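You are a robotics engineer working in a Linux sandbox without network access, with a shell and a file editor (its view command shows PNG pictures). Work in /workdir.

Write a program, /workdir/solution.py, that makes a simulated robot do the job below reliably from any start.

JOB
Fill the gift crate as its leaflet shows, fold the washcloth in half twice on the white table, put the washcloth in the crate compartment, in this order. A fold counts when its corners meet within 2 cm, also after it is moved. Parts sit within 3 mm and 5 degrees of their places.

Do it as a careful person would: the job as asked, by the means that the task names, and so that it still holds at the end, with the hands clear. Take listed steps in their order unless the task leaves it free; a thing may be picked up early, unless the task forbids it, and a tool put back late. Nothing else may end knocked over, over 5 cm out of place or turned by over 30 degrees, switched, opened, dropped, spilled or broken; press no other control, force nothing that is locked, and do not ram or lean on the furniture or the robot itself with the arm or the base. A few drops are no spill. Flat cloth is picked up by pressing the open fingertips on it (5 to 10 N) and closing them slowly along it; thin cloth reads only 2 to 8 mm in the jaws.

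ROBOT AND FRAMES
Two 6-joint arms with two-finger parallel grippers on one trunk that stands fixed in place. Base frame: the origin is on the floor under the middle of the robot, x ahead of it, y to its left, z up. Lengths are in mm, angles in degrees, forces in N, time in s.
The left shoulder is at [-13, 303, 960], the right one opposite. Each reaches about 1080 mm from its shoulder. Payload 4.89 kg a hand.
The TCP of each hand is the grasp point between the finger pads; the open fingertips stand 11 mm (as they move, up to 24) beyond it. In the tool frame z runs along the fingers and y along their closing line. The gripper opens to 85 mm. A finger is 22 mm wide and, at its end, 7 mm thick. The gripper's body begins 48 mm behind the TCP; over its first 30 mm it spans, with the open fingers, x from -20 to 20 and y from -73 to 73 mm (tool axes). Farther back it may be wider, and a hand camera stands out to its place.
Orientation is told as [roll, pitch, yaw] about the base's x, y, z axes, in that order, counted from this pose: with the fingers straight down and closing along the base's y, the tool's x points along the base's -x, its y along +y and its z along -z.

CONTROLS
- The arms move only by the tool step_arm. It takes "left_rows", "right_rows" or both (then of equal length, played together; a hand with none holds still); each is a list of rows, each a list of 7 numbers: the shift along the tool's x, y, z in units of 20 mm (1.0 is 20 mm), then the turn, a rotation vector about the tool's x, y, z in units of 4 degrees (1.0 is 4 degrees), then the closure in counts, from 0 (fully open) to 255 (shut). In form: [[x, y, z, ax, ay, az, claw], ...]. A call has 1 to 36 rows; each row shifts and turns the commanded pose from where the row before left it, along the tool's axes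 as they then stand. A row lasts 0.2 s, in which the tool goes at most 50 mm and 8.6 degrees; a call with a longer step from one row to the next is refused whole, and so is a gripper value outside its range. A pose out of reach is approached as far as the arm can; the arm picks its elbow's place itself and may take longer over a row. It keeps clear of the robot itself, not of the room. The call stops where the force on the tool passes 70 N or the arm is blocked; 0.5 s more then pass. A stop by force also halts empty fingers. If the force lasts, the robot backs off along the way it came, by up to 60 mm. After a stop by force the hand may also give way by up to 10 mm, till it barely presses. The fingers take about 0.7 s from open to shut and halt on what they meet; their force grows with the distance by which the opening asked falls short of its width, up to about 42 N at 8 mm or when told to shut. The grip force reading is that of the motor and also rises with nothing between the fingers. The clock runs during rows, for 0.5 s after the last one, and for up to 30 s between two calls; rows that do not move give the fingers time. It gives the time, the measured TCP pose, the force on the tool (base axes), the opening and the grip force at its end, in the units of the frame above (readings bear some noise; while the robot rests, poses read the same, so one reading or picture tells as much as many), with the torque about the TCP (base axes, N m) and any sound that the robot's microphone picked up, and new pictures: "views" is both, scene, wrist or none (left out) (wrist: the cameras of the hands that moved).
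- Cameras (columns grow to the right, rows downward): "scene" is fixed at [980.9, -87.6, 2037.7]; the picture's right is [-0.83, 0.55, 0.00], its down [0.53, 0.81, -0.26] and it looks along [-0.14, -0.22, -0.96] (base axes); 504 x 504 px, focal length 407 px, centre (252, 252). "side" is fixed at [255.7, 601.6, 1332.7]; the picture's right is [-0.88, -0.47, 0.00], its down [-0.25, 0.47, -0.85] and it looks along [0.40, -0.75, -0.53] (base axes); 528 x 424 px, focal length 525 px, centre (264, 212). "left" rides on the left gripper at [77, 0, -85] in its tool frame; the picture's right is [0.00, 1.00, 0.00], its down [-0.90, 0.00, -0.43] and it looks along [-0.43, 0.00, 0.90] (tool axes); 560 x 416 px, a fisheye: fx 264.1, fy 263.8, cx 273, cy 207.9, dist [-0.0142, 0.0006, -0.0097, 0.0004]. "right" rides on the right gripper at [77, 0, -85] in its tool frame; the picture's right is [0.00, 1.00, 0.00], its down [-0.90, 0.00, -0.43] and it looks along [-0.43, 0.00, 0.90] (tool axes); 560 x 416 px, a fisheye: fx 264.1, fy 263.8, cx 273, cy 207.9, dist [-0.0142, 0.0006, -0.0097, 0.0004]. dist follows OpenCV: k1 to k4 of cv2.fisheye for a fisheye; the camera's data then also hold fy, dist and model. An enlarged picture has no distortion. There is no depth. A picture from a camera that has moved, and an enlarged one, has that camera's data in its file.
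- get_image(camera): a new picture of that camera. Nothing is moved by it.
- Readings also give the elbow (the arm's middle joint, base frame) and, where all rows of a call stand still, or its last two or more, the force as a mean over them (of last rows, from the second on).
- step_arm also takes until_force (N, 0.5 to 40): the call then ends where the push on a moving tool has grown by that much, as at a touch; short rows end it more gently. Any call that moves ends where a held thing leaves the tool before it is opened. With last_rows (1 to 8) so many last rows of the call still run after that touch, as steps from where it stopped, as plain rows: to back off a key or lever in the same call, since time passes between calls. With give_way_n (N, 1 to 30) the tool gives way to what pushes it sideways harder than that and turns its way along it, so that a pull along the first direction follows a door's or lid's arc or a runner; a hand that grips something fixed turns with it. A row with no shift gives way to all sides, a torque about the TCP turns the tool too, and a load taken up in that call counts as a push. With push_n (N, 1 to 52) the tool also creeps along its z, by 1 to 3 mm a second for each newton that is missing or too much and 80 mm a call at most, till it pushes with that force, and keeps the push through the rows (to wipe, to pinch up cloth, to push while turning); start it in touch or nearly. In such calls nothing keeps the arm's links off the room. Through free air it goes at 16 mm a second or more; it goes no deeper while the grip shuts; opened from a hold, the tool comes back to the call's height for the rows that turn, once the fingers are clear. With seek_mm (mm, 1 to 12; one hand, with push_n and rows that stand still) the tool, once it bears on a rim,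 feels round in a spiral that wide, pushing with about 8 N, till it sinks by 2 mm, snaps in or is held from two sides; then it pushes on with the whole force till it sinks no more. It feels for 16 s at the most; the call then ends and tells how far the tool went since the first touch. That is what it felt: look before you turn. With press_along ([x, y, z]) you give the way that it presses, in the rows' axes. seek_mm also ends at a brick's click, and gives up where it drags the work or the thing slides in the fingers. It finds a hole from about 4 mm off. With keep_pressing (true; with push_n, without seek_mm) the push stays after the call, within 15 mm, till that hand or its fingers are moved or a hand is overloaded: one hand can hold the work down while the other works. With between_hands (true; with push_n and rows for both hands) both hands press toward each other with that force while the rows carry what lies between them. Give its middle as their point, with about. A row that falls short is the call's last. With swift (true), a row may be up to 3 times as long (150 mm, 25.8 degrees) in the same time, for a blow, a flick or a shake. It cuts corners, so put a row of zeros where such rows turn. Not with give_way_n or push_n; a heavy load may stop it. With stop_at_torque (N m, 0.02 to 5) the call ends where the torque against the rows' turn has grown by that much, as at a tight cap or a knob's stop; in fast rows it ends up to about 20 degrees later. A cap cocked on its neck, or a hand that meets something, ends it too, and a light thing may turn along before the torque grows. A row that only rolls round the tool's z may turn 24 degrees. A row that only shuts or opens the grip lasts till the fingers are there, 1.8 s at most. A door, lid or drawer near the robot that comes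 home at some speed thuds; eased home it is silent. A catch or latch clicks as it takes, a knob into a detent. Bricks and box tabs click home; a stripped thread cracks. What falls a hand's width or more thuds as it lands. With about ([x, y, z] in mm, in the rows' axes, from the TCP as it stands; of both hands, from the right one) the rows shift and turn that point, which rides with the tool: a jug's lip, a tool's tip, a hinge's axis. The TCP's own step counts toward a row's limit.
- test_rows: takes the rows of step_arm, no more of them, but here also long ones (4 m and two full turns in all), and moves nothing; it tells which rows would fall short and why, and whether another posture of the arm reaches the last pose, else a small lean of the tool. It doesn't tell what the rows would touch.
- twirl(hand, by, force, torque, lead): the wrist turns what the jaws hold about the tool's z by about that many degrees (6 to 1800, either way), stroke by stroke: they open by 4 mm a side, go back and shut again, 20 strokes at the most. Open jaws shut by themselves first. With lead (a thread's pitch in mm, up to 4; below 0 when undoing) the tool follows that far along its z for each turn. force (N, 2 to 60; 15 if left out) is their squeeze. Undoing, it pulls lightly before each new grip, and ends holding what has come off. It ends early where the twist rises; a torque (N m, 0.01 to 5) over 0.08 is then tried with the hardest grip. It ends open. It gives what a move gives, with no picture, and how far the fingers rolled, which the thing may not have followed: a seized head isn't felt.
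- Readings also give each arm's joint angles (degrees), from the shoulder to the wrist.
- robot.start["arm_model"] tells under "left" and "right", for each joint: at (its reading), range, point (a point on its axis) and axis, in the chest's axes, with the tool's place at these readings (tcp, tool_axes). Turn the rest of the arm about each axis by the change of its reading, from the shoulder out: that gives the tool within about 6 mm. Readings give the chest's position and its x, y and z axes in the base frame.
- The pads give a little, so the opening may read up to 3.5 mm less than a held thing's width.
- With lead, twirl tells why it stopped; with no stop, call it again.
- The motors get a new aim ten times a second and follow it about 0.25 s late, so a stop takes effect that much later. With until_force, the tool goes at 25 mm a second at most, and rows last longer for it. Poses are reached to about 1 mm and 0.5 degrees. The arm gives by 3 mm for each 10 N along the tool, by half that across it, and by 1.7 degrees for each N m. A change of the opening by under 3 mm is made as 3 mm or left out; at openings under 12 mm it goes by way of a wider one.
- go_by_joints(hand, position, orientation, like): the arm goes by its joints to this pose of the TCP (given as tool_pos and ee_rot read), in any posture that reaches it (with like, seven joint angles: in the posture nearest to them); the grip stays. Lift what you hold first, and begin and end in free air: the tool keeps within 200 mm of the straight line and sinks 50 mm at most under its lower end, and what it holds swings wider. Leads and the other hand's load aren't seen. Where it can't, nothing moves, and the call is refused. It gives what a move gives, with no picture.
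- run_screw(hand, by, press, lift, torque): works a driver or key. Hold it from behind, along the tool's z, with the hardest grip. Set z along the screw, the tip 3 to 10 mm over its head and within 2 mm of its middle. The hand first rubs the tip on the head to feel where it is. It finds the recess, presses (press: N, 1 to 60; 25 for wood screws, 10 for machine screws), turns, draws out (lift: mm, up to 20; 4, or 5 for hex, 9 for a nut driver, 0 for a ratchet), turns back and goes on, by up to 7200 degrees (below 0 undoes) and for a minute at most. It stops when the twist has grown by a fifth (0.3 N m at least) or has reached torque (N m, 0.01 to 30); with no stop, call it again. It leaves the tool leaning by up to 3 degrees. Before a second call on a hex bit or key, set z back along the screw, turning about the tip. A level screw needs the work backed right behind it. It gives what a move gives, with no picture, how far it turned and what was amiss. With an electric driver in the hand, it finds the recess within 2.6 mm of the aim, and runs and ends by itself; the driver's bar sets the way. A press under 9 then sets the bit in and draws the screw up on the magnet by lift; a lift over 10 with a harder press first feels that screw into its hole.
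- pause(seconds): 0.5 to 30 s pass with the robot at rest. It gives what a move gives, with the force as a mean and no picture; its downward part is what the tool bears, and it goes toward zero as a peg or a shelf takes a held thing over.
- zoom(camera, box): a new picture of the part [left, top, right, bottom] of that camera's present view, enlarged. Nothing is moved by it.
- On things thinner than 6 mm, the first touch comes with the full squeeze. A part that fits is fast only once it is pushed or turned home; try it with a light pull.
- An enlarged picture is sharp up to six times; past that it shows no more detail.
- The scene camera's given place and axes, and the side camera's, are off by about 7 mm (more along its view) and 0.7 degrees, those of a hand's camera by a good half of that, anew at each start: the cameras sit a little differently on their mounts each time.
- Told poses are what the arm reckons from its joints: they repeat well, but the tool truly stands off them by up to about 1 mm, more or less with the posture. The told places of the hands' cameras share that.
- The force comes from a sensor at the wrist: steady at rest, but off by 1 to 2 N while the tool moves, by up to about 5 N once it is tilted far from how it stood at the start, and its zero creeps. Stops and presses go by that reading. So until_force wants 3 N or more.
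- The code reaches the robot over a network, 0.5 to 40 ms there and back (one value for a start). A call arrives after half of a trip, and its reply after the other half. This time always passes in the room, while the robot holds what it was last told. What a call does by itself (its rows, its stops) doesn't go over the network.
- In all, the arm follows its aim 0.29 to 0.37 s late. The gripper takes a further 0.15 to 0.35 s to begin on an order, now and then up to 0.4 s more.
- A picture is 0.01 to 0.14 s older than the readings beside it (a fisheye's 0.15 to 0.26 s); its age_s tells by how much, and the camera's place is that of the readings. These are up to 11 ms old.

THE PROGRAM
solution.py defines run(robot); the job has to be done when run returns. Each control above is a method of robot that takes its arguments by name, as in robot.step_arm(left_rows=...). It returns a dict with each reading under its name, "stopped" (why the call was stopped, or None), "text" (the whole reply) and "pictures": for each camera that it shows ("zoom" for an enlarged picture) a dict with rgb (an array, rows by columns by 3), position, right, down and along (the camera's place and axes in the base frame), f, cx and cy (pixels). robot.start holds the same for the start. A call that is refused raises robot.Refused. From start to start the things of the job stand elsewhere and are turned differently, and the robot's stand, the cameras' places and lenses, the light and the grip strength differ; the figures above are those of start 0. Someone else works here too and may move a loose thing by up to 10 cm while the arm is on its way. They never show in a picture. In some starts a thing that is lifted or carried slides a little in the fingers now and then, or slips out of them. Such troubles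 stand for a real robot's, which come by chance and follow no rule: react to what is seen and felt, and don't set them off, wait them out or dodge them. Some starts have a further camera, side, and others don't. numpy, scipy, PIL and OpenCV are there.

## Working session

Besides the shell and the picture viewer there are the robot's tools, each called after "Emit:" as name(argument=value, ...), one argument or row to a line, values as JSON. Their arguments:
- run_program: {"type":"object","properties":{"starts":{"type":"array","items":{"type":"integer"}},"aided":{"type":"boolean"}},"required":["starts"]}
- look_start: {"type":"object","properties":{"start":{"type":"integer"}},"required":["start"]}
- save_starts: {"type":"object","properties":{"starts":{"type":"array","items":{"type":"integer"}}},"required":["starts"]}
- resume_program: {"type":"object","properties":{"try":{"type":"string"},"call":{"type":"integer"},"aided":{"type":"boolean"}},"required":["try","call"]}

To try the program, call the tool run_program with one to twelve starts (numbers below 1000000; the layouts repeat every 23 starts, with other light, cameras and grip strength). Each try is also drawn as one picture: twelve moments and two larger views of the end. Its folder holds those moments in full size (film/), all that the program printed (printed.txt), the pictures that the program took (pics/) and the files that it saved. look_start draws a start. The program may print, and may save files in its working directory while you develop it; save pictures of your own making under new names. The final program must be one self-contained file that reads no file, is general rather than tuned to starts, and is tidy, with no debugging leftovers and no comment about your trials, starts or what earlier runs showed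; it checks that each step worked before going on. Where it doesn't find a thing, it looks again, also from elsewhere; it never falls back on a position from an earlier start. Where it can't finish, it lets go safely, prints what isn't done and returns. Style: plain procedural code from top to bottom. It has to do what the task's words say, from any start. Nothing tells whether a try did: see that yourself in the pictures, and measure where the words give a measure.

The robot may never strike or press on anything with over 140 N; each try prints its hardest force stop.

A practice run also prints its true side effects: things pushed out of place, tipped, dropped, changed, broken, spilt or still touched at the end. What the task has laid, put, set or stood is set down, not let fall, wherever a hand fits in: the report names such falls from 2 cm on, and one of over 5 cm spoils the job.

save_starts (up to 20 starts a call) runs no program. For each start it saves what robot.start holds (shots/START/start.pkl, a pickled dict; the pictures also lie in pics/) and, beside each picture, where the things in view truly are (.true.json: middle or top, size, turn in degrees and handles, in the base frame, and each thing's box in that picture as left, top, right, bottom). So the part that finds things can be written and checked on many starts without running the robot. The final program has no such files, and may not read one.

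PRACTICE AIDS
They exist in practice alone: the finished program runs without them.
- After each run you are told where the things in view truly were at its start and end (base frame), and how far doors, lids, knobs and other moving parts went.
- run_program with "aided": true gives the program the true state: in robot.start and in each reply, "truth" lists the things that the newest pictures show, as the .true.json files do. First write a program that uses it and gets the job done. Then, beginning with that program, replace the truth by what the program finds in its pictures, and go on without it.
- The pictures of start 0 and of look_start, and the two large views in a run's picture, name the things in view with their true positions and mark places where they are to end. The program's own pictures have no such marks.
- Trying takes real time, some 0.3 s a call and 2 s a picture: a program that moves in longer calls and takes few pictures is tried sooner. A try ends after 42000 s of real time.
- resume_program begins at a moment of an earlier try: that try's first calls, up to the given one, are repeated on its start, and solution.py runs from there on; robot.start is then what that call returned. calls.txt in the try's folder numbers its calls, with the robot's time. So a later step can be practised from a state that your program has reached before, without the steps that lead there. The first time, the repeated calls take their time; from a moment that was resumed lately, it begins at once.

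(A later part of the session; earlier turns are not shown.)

View /workdir/runs/033_start312/film.png

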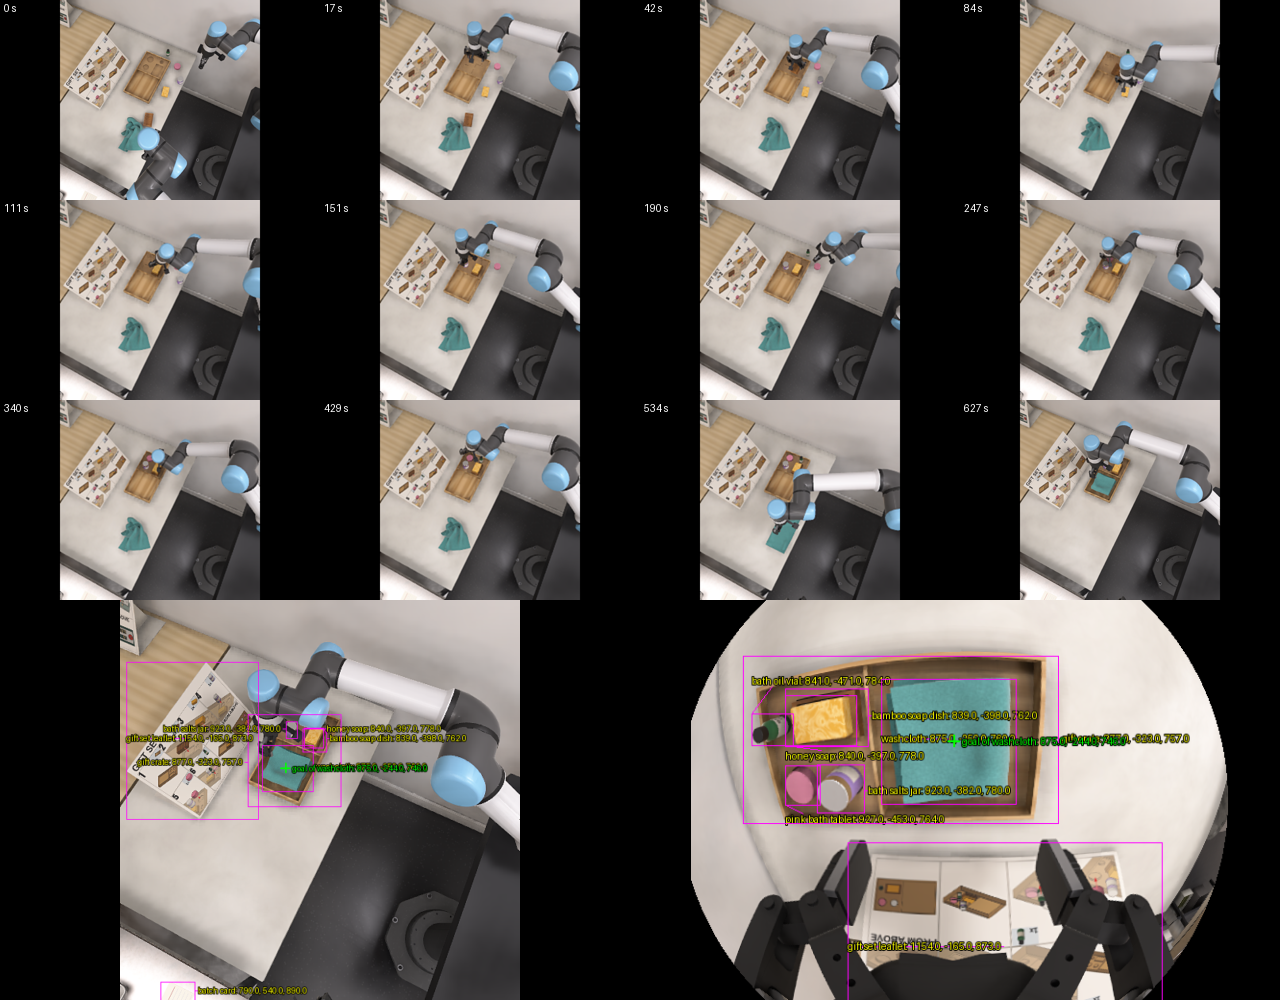

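View /workdir/runs/033_start318/film.png

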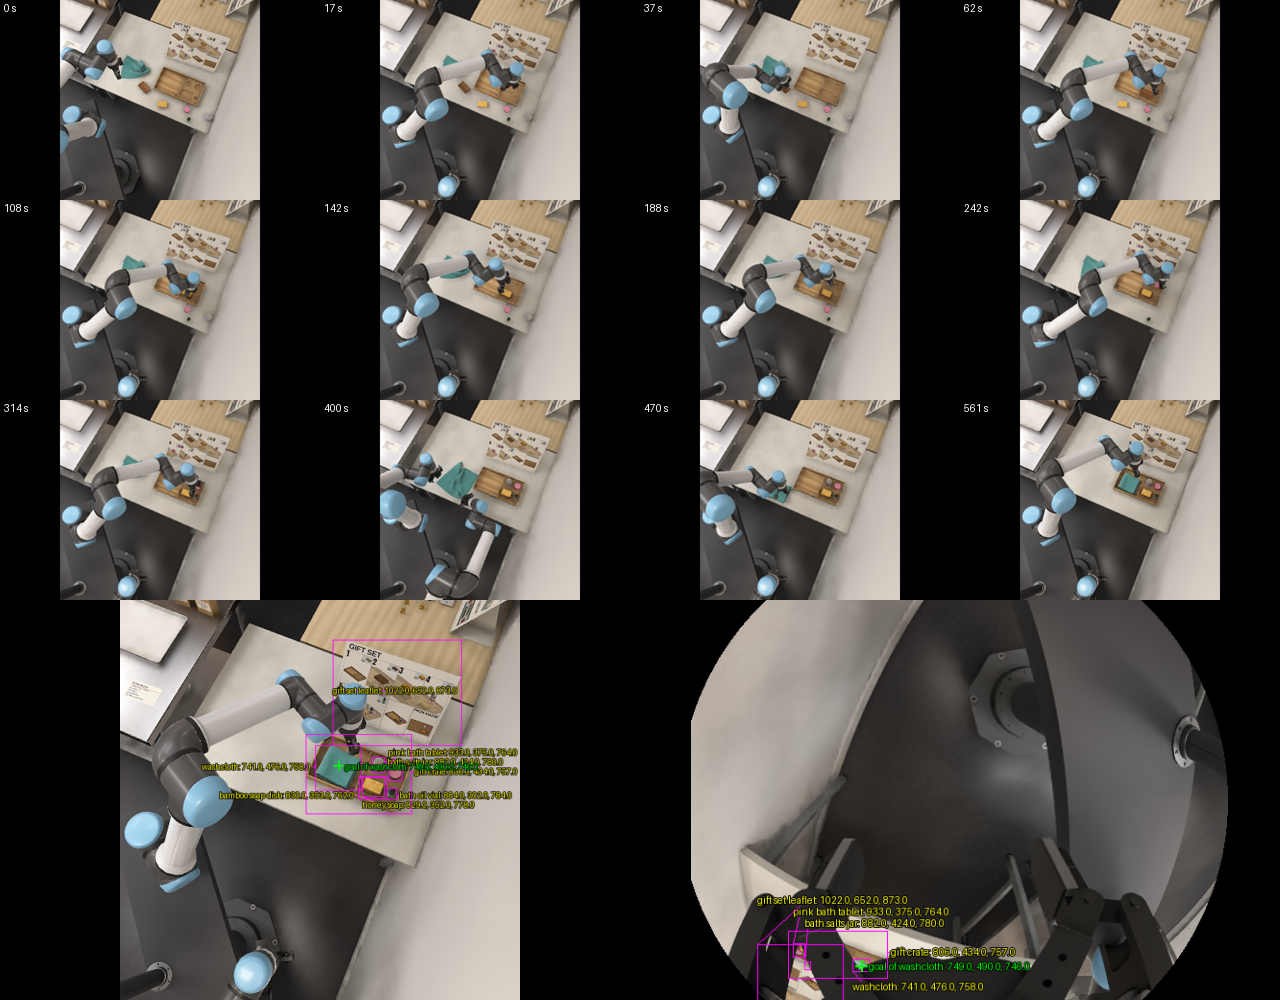

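```bash
cd /workdir; for k in $(seq 312 323); do echo -n "$k:$(grep -c get_image runs/033_start$k/calls.txt) "; done; echo; ls runs/033_start312/pics/*.png | wc -l; python3 - <<'E'
import glob,cv2,numpy as np
fs=sorted(glob.glob('/workdir/runs/033_start312/pics/*right*.png'))[5:61]
ims=[]
for f in fs:
    im=cv2.resize(cv2.imread(f),(224,166),interpolation=cv2.INTER_AREA); cv2.putText(im,f.split('/')[-1][:3],(3,14),0,0.5,(0,255,255)); ims.append(im)
while len(ims)%8: ims.append(ims[0]*0)
cv2.imwrite('/tmp/c.png',np.vstack([np.hstack(ims[i:i+8]) for i in range(0,len(ims),8)]))
E
```

```text
312:60 313:46 314:45 315:55 316:49 317:55 318:52 319:46 320:45 321:51 322:56 323:45 
64
```

View /tmp/c.png

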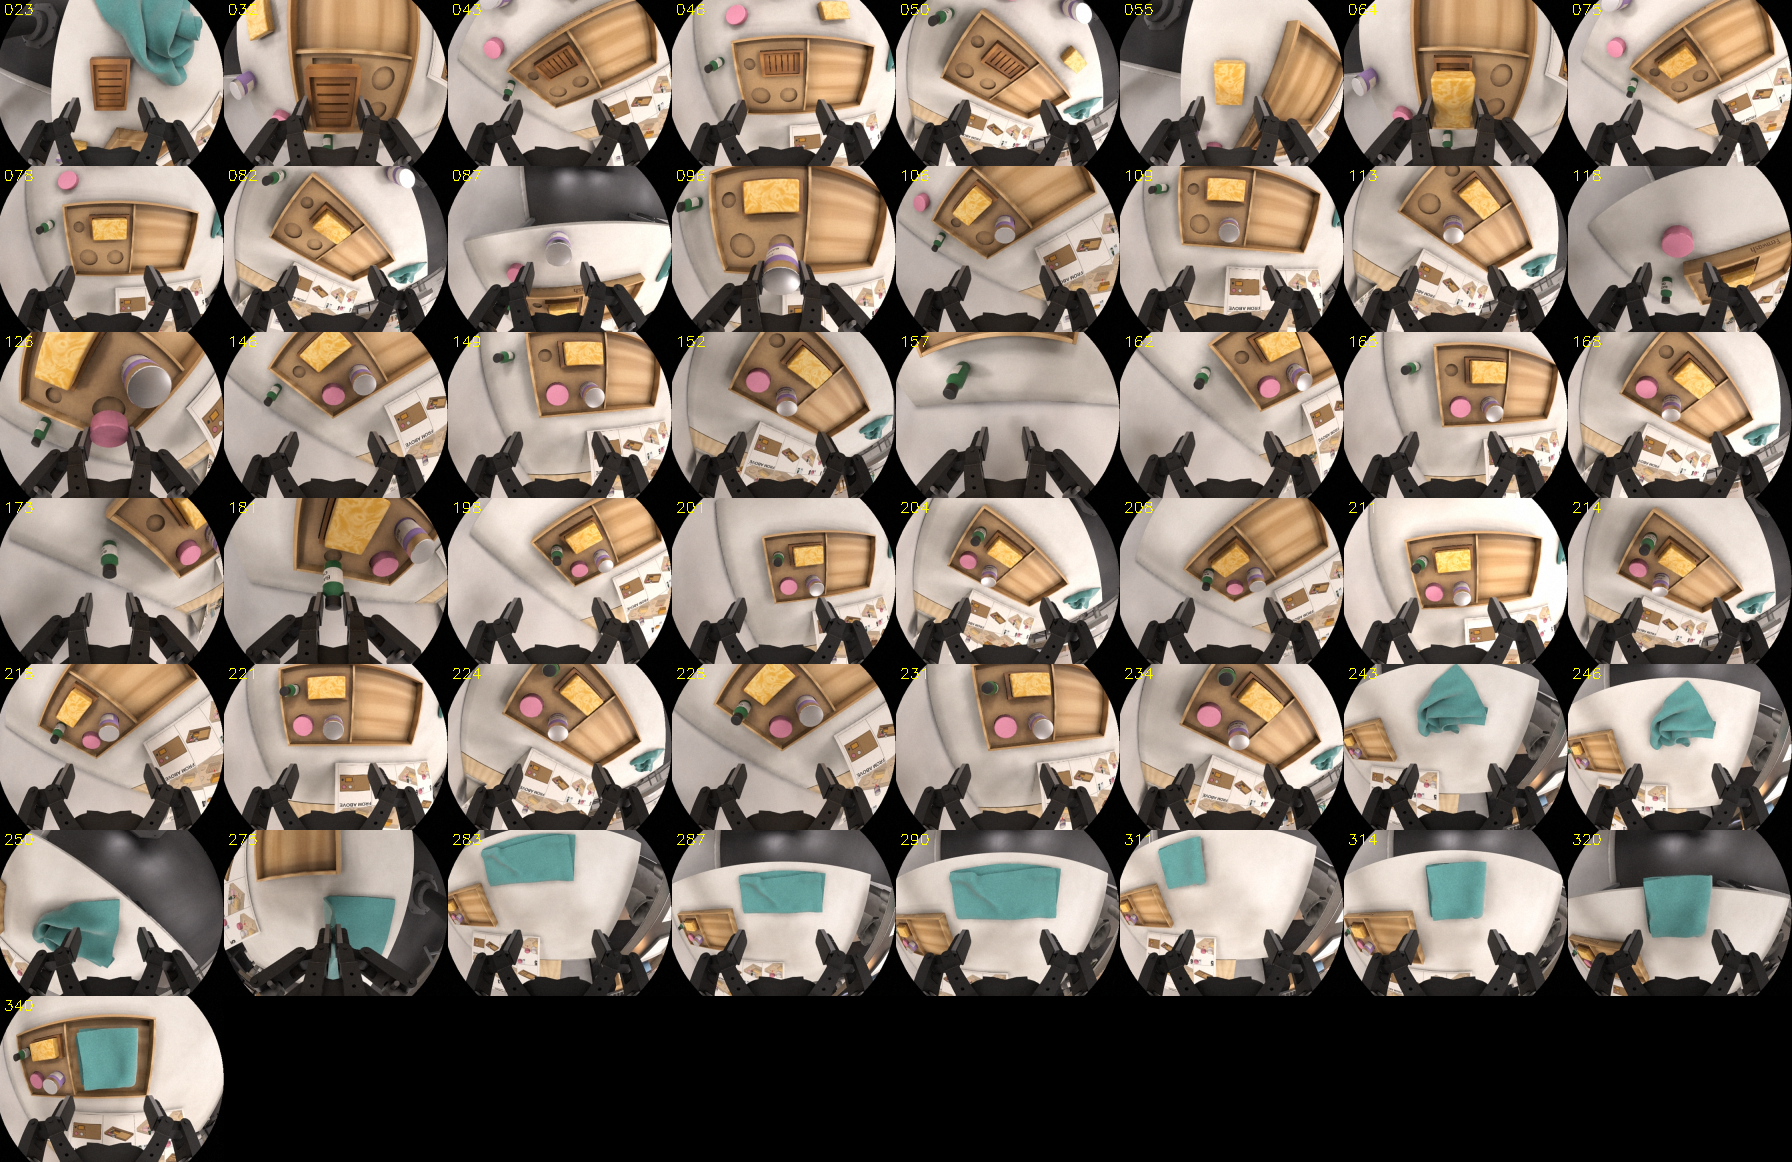

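```bash
cd /workdir; python3 - <<'E'
import glob,cv2,numpy as np
for out,ks in (('/tmp/c1.png',(315,316,317)),('/tmp/c2.png',(318,321,322))):
    ims=[]
    for k in ks:
        h='left' if k==318 else 'right'
        fs=sorted(glob.glob(f'/workdir/runs/033_start{k}/pics/*{h}*.png'))[5:]
        for f in fs[:44]:
            im=cv2.resize(cv2.imread(f),(176,131),interpolation=cv2.INTER_AREA); cv2.putText(im,'%d %s'%(k,f.split('/')[-1][:3]),(3,12),0,0.4,(0,0,255)); ims.append(im)
        while len(ims)%11: ims.append(ims[0]*0)
    cv2.imwrite(out,np.vstack([np.hstack(ims[i:i+11]) for i in range(0,len(ims),11)]))
E
```

```text
(no output)
```

View /tmp/c1.png

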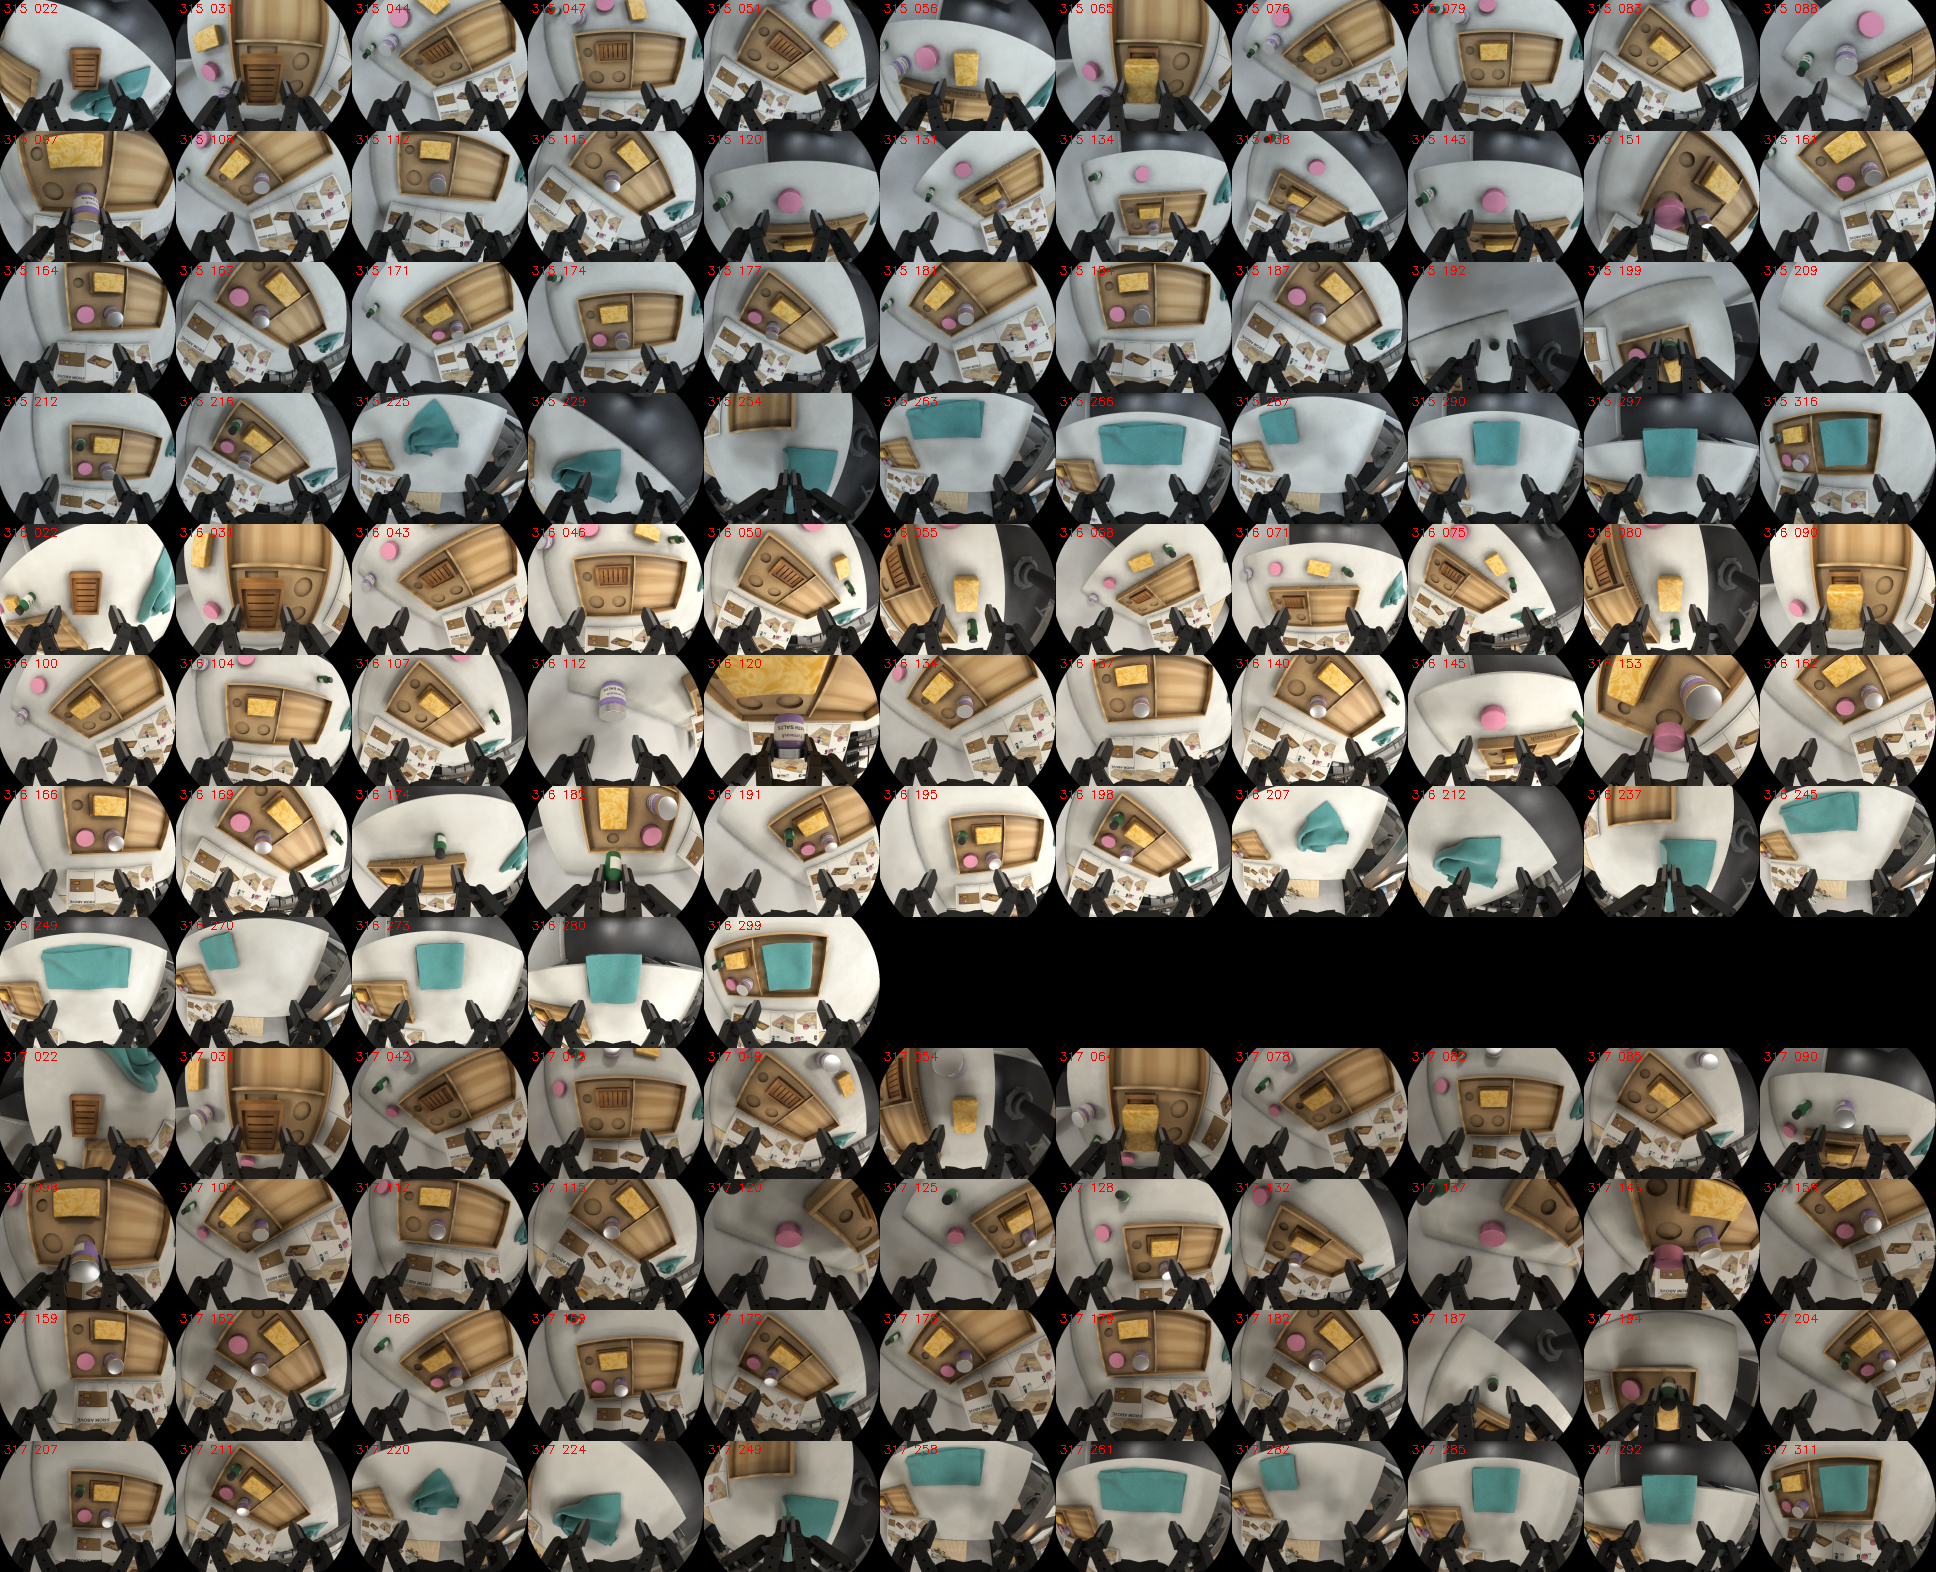

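View /tmp/c2.png

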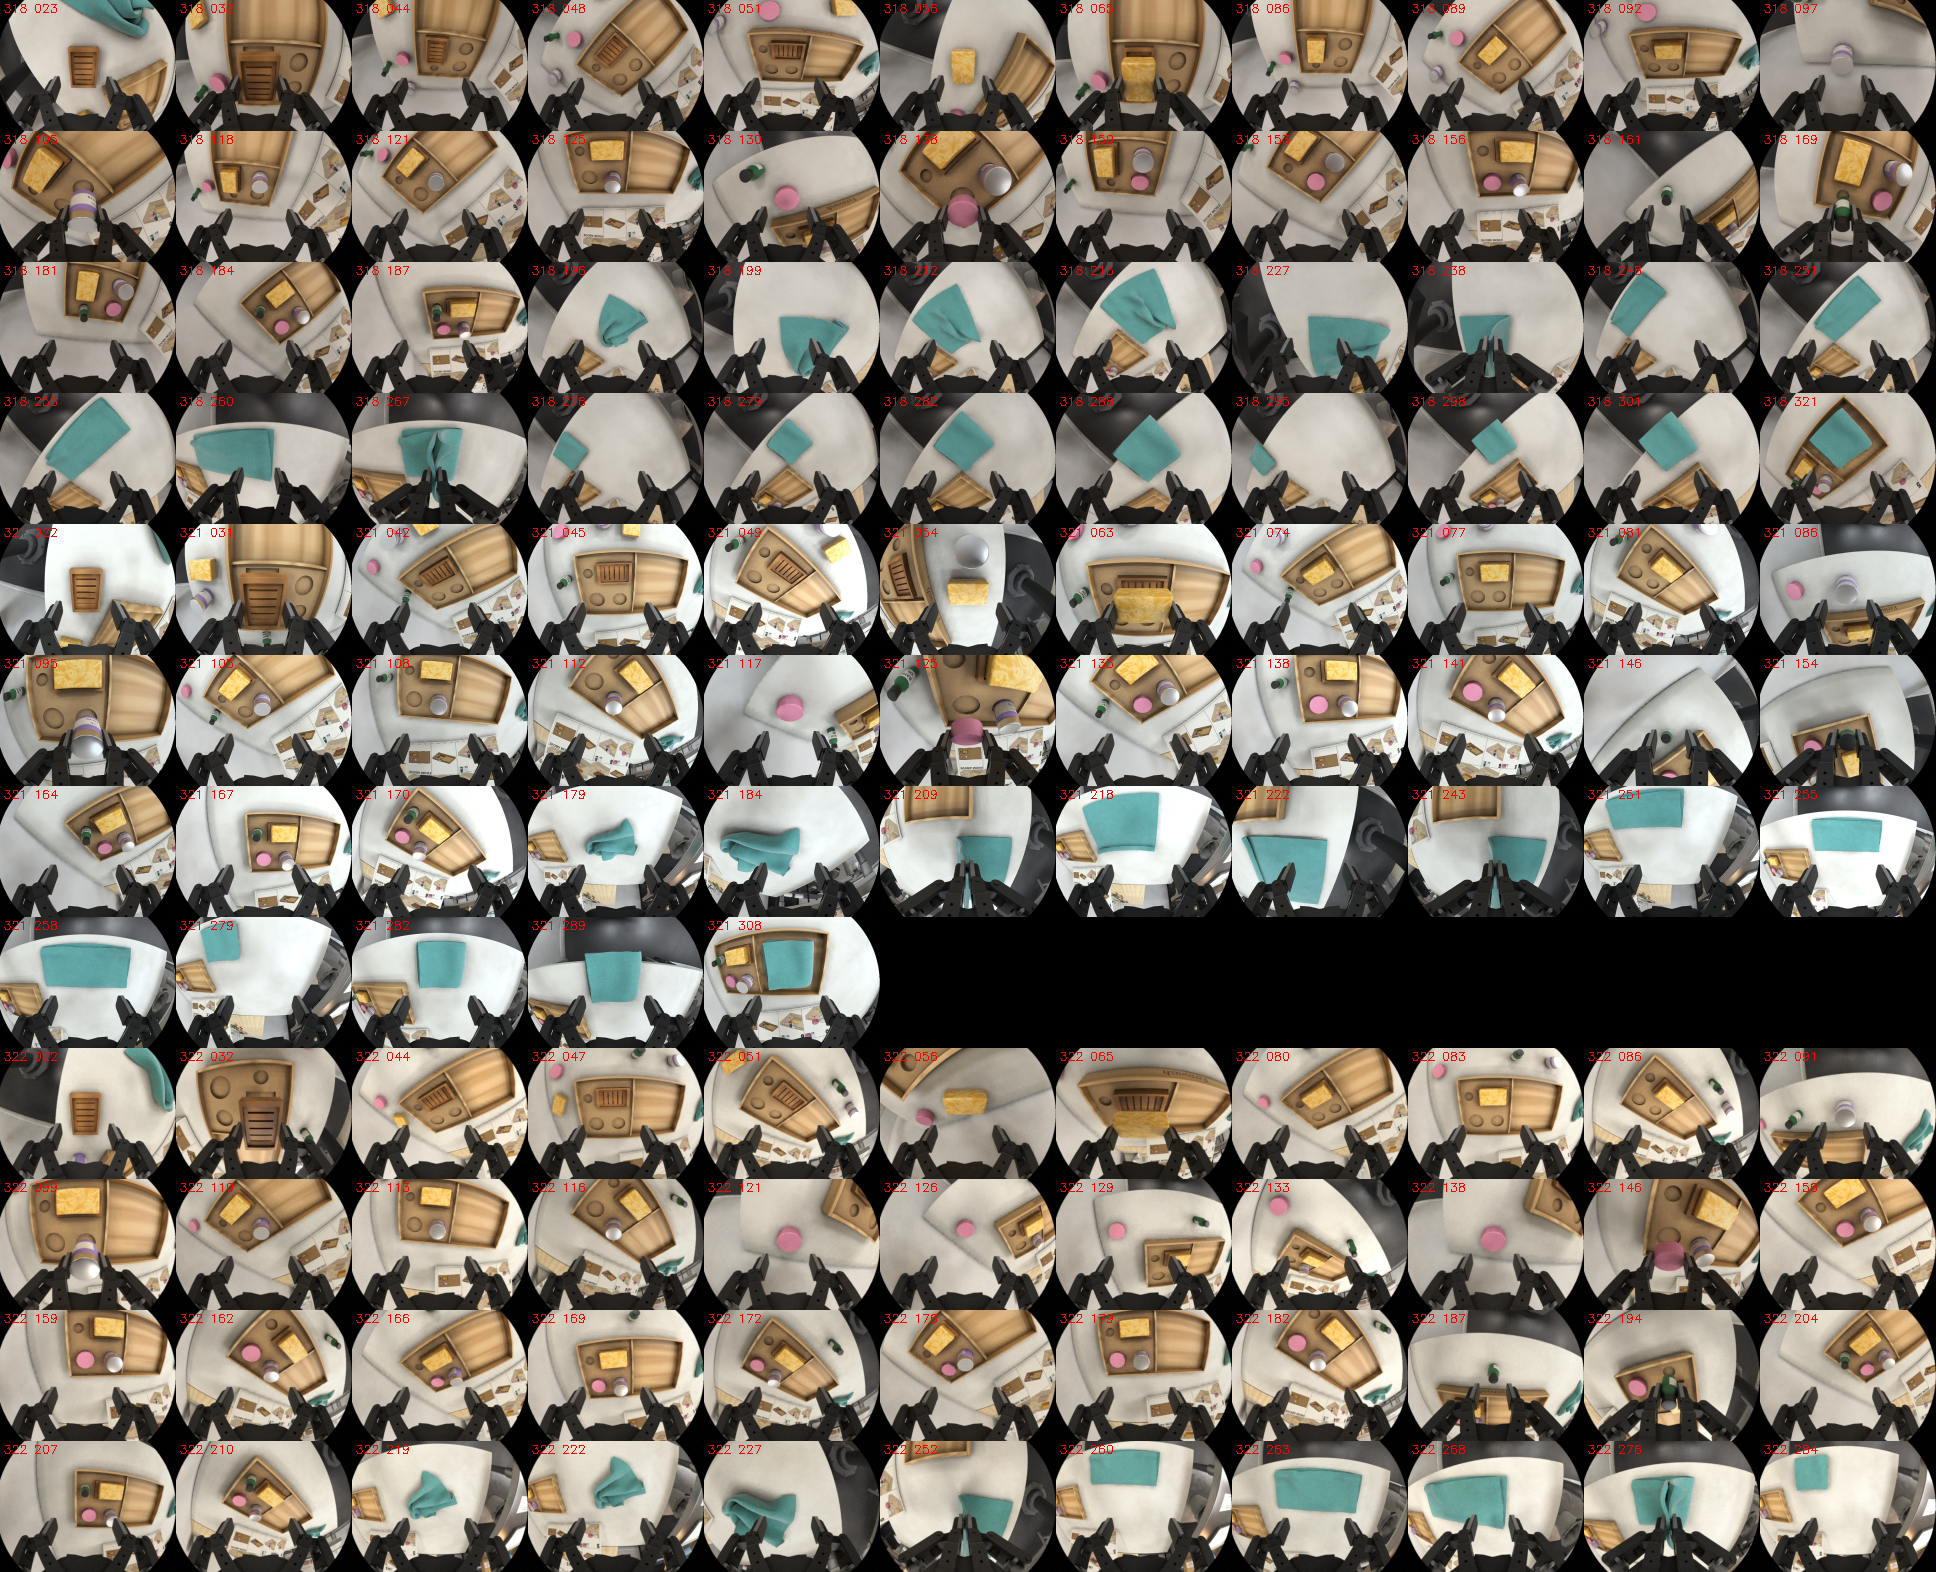

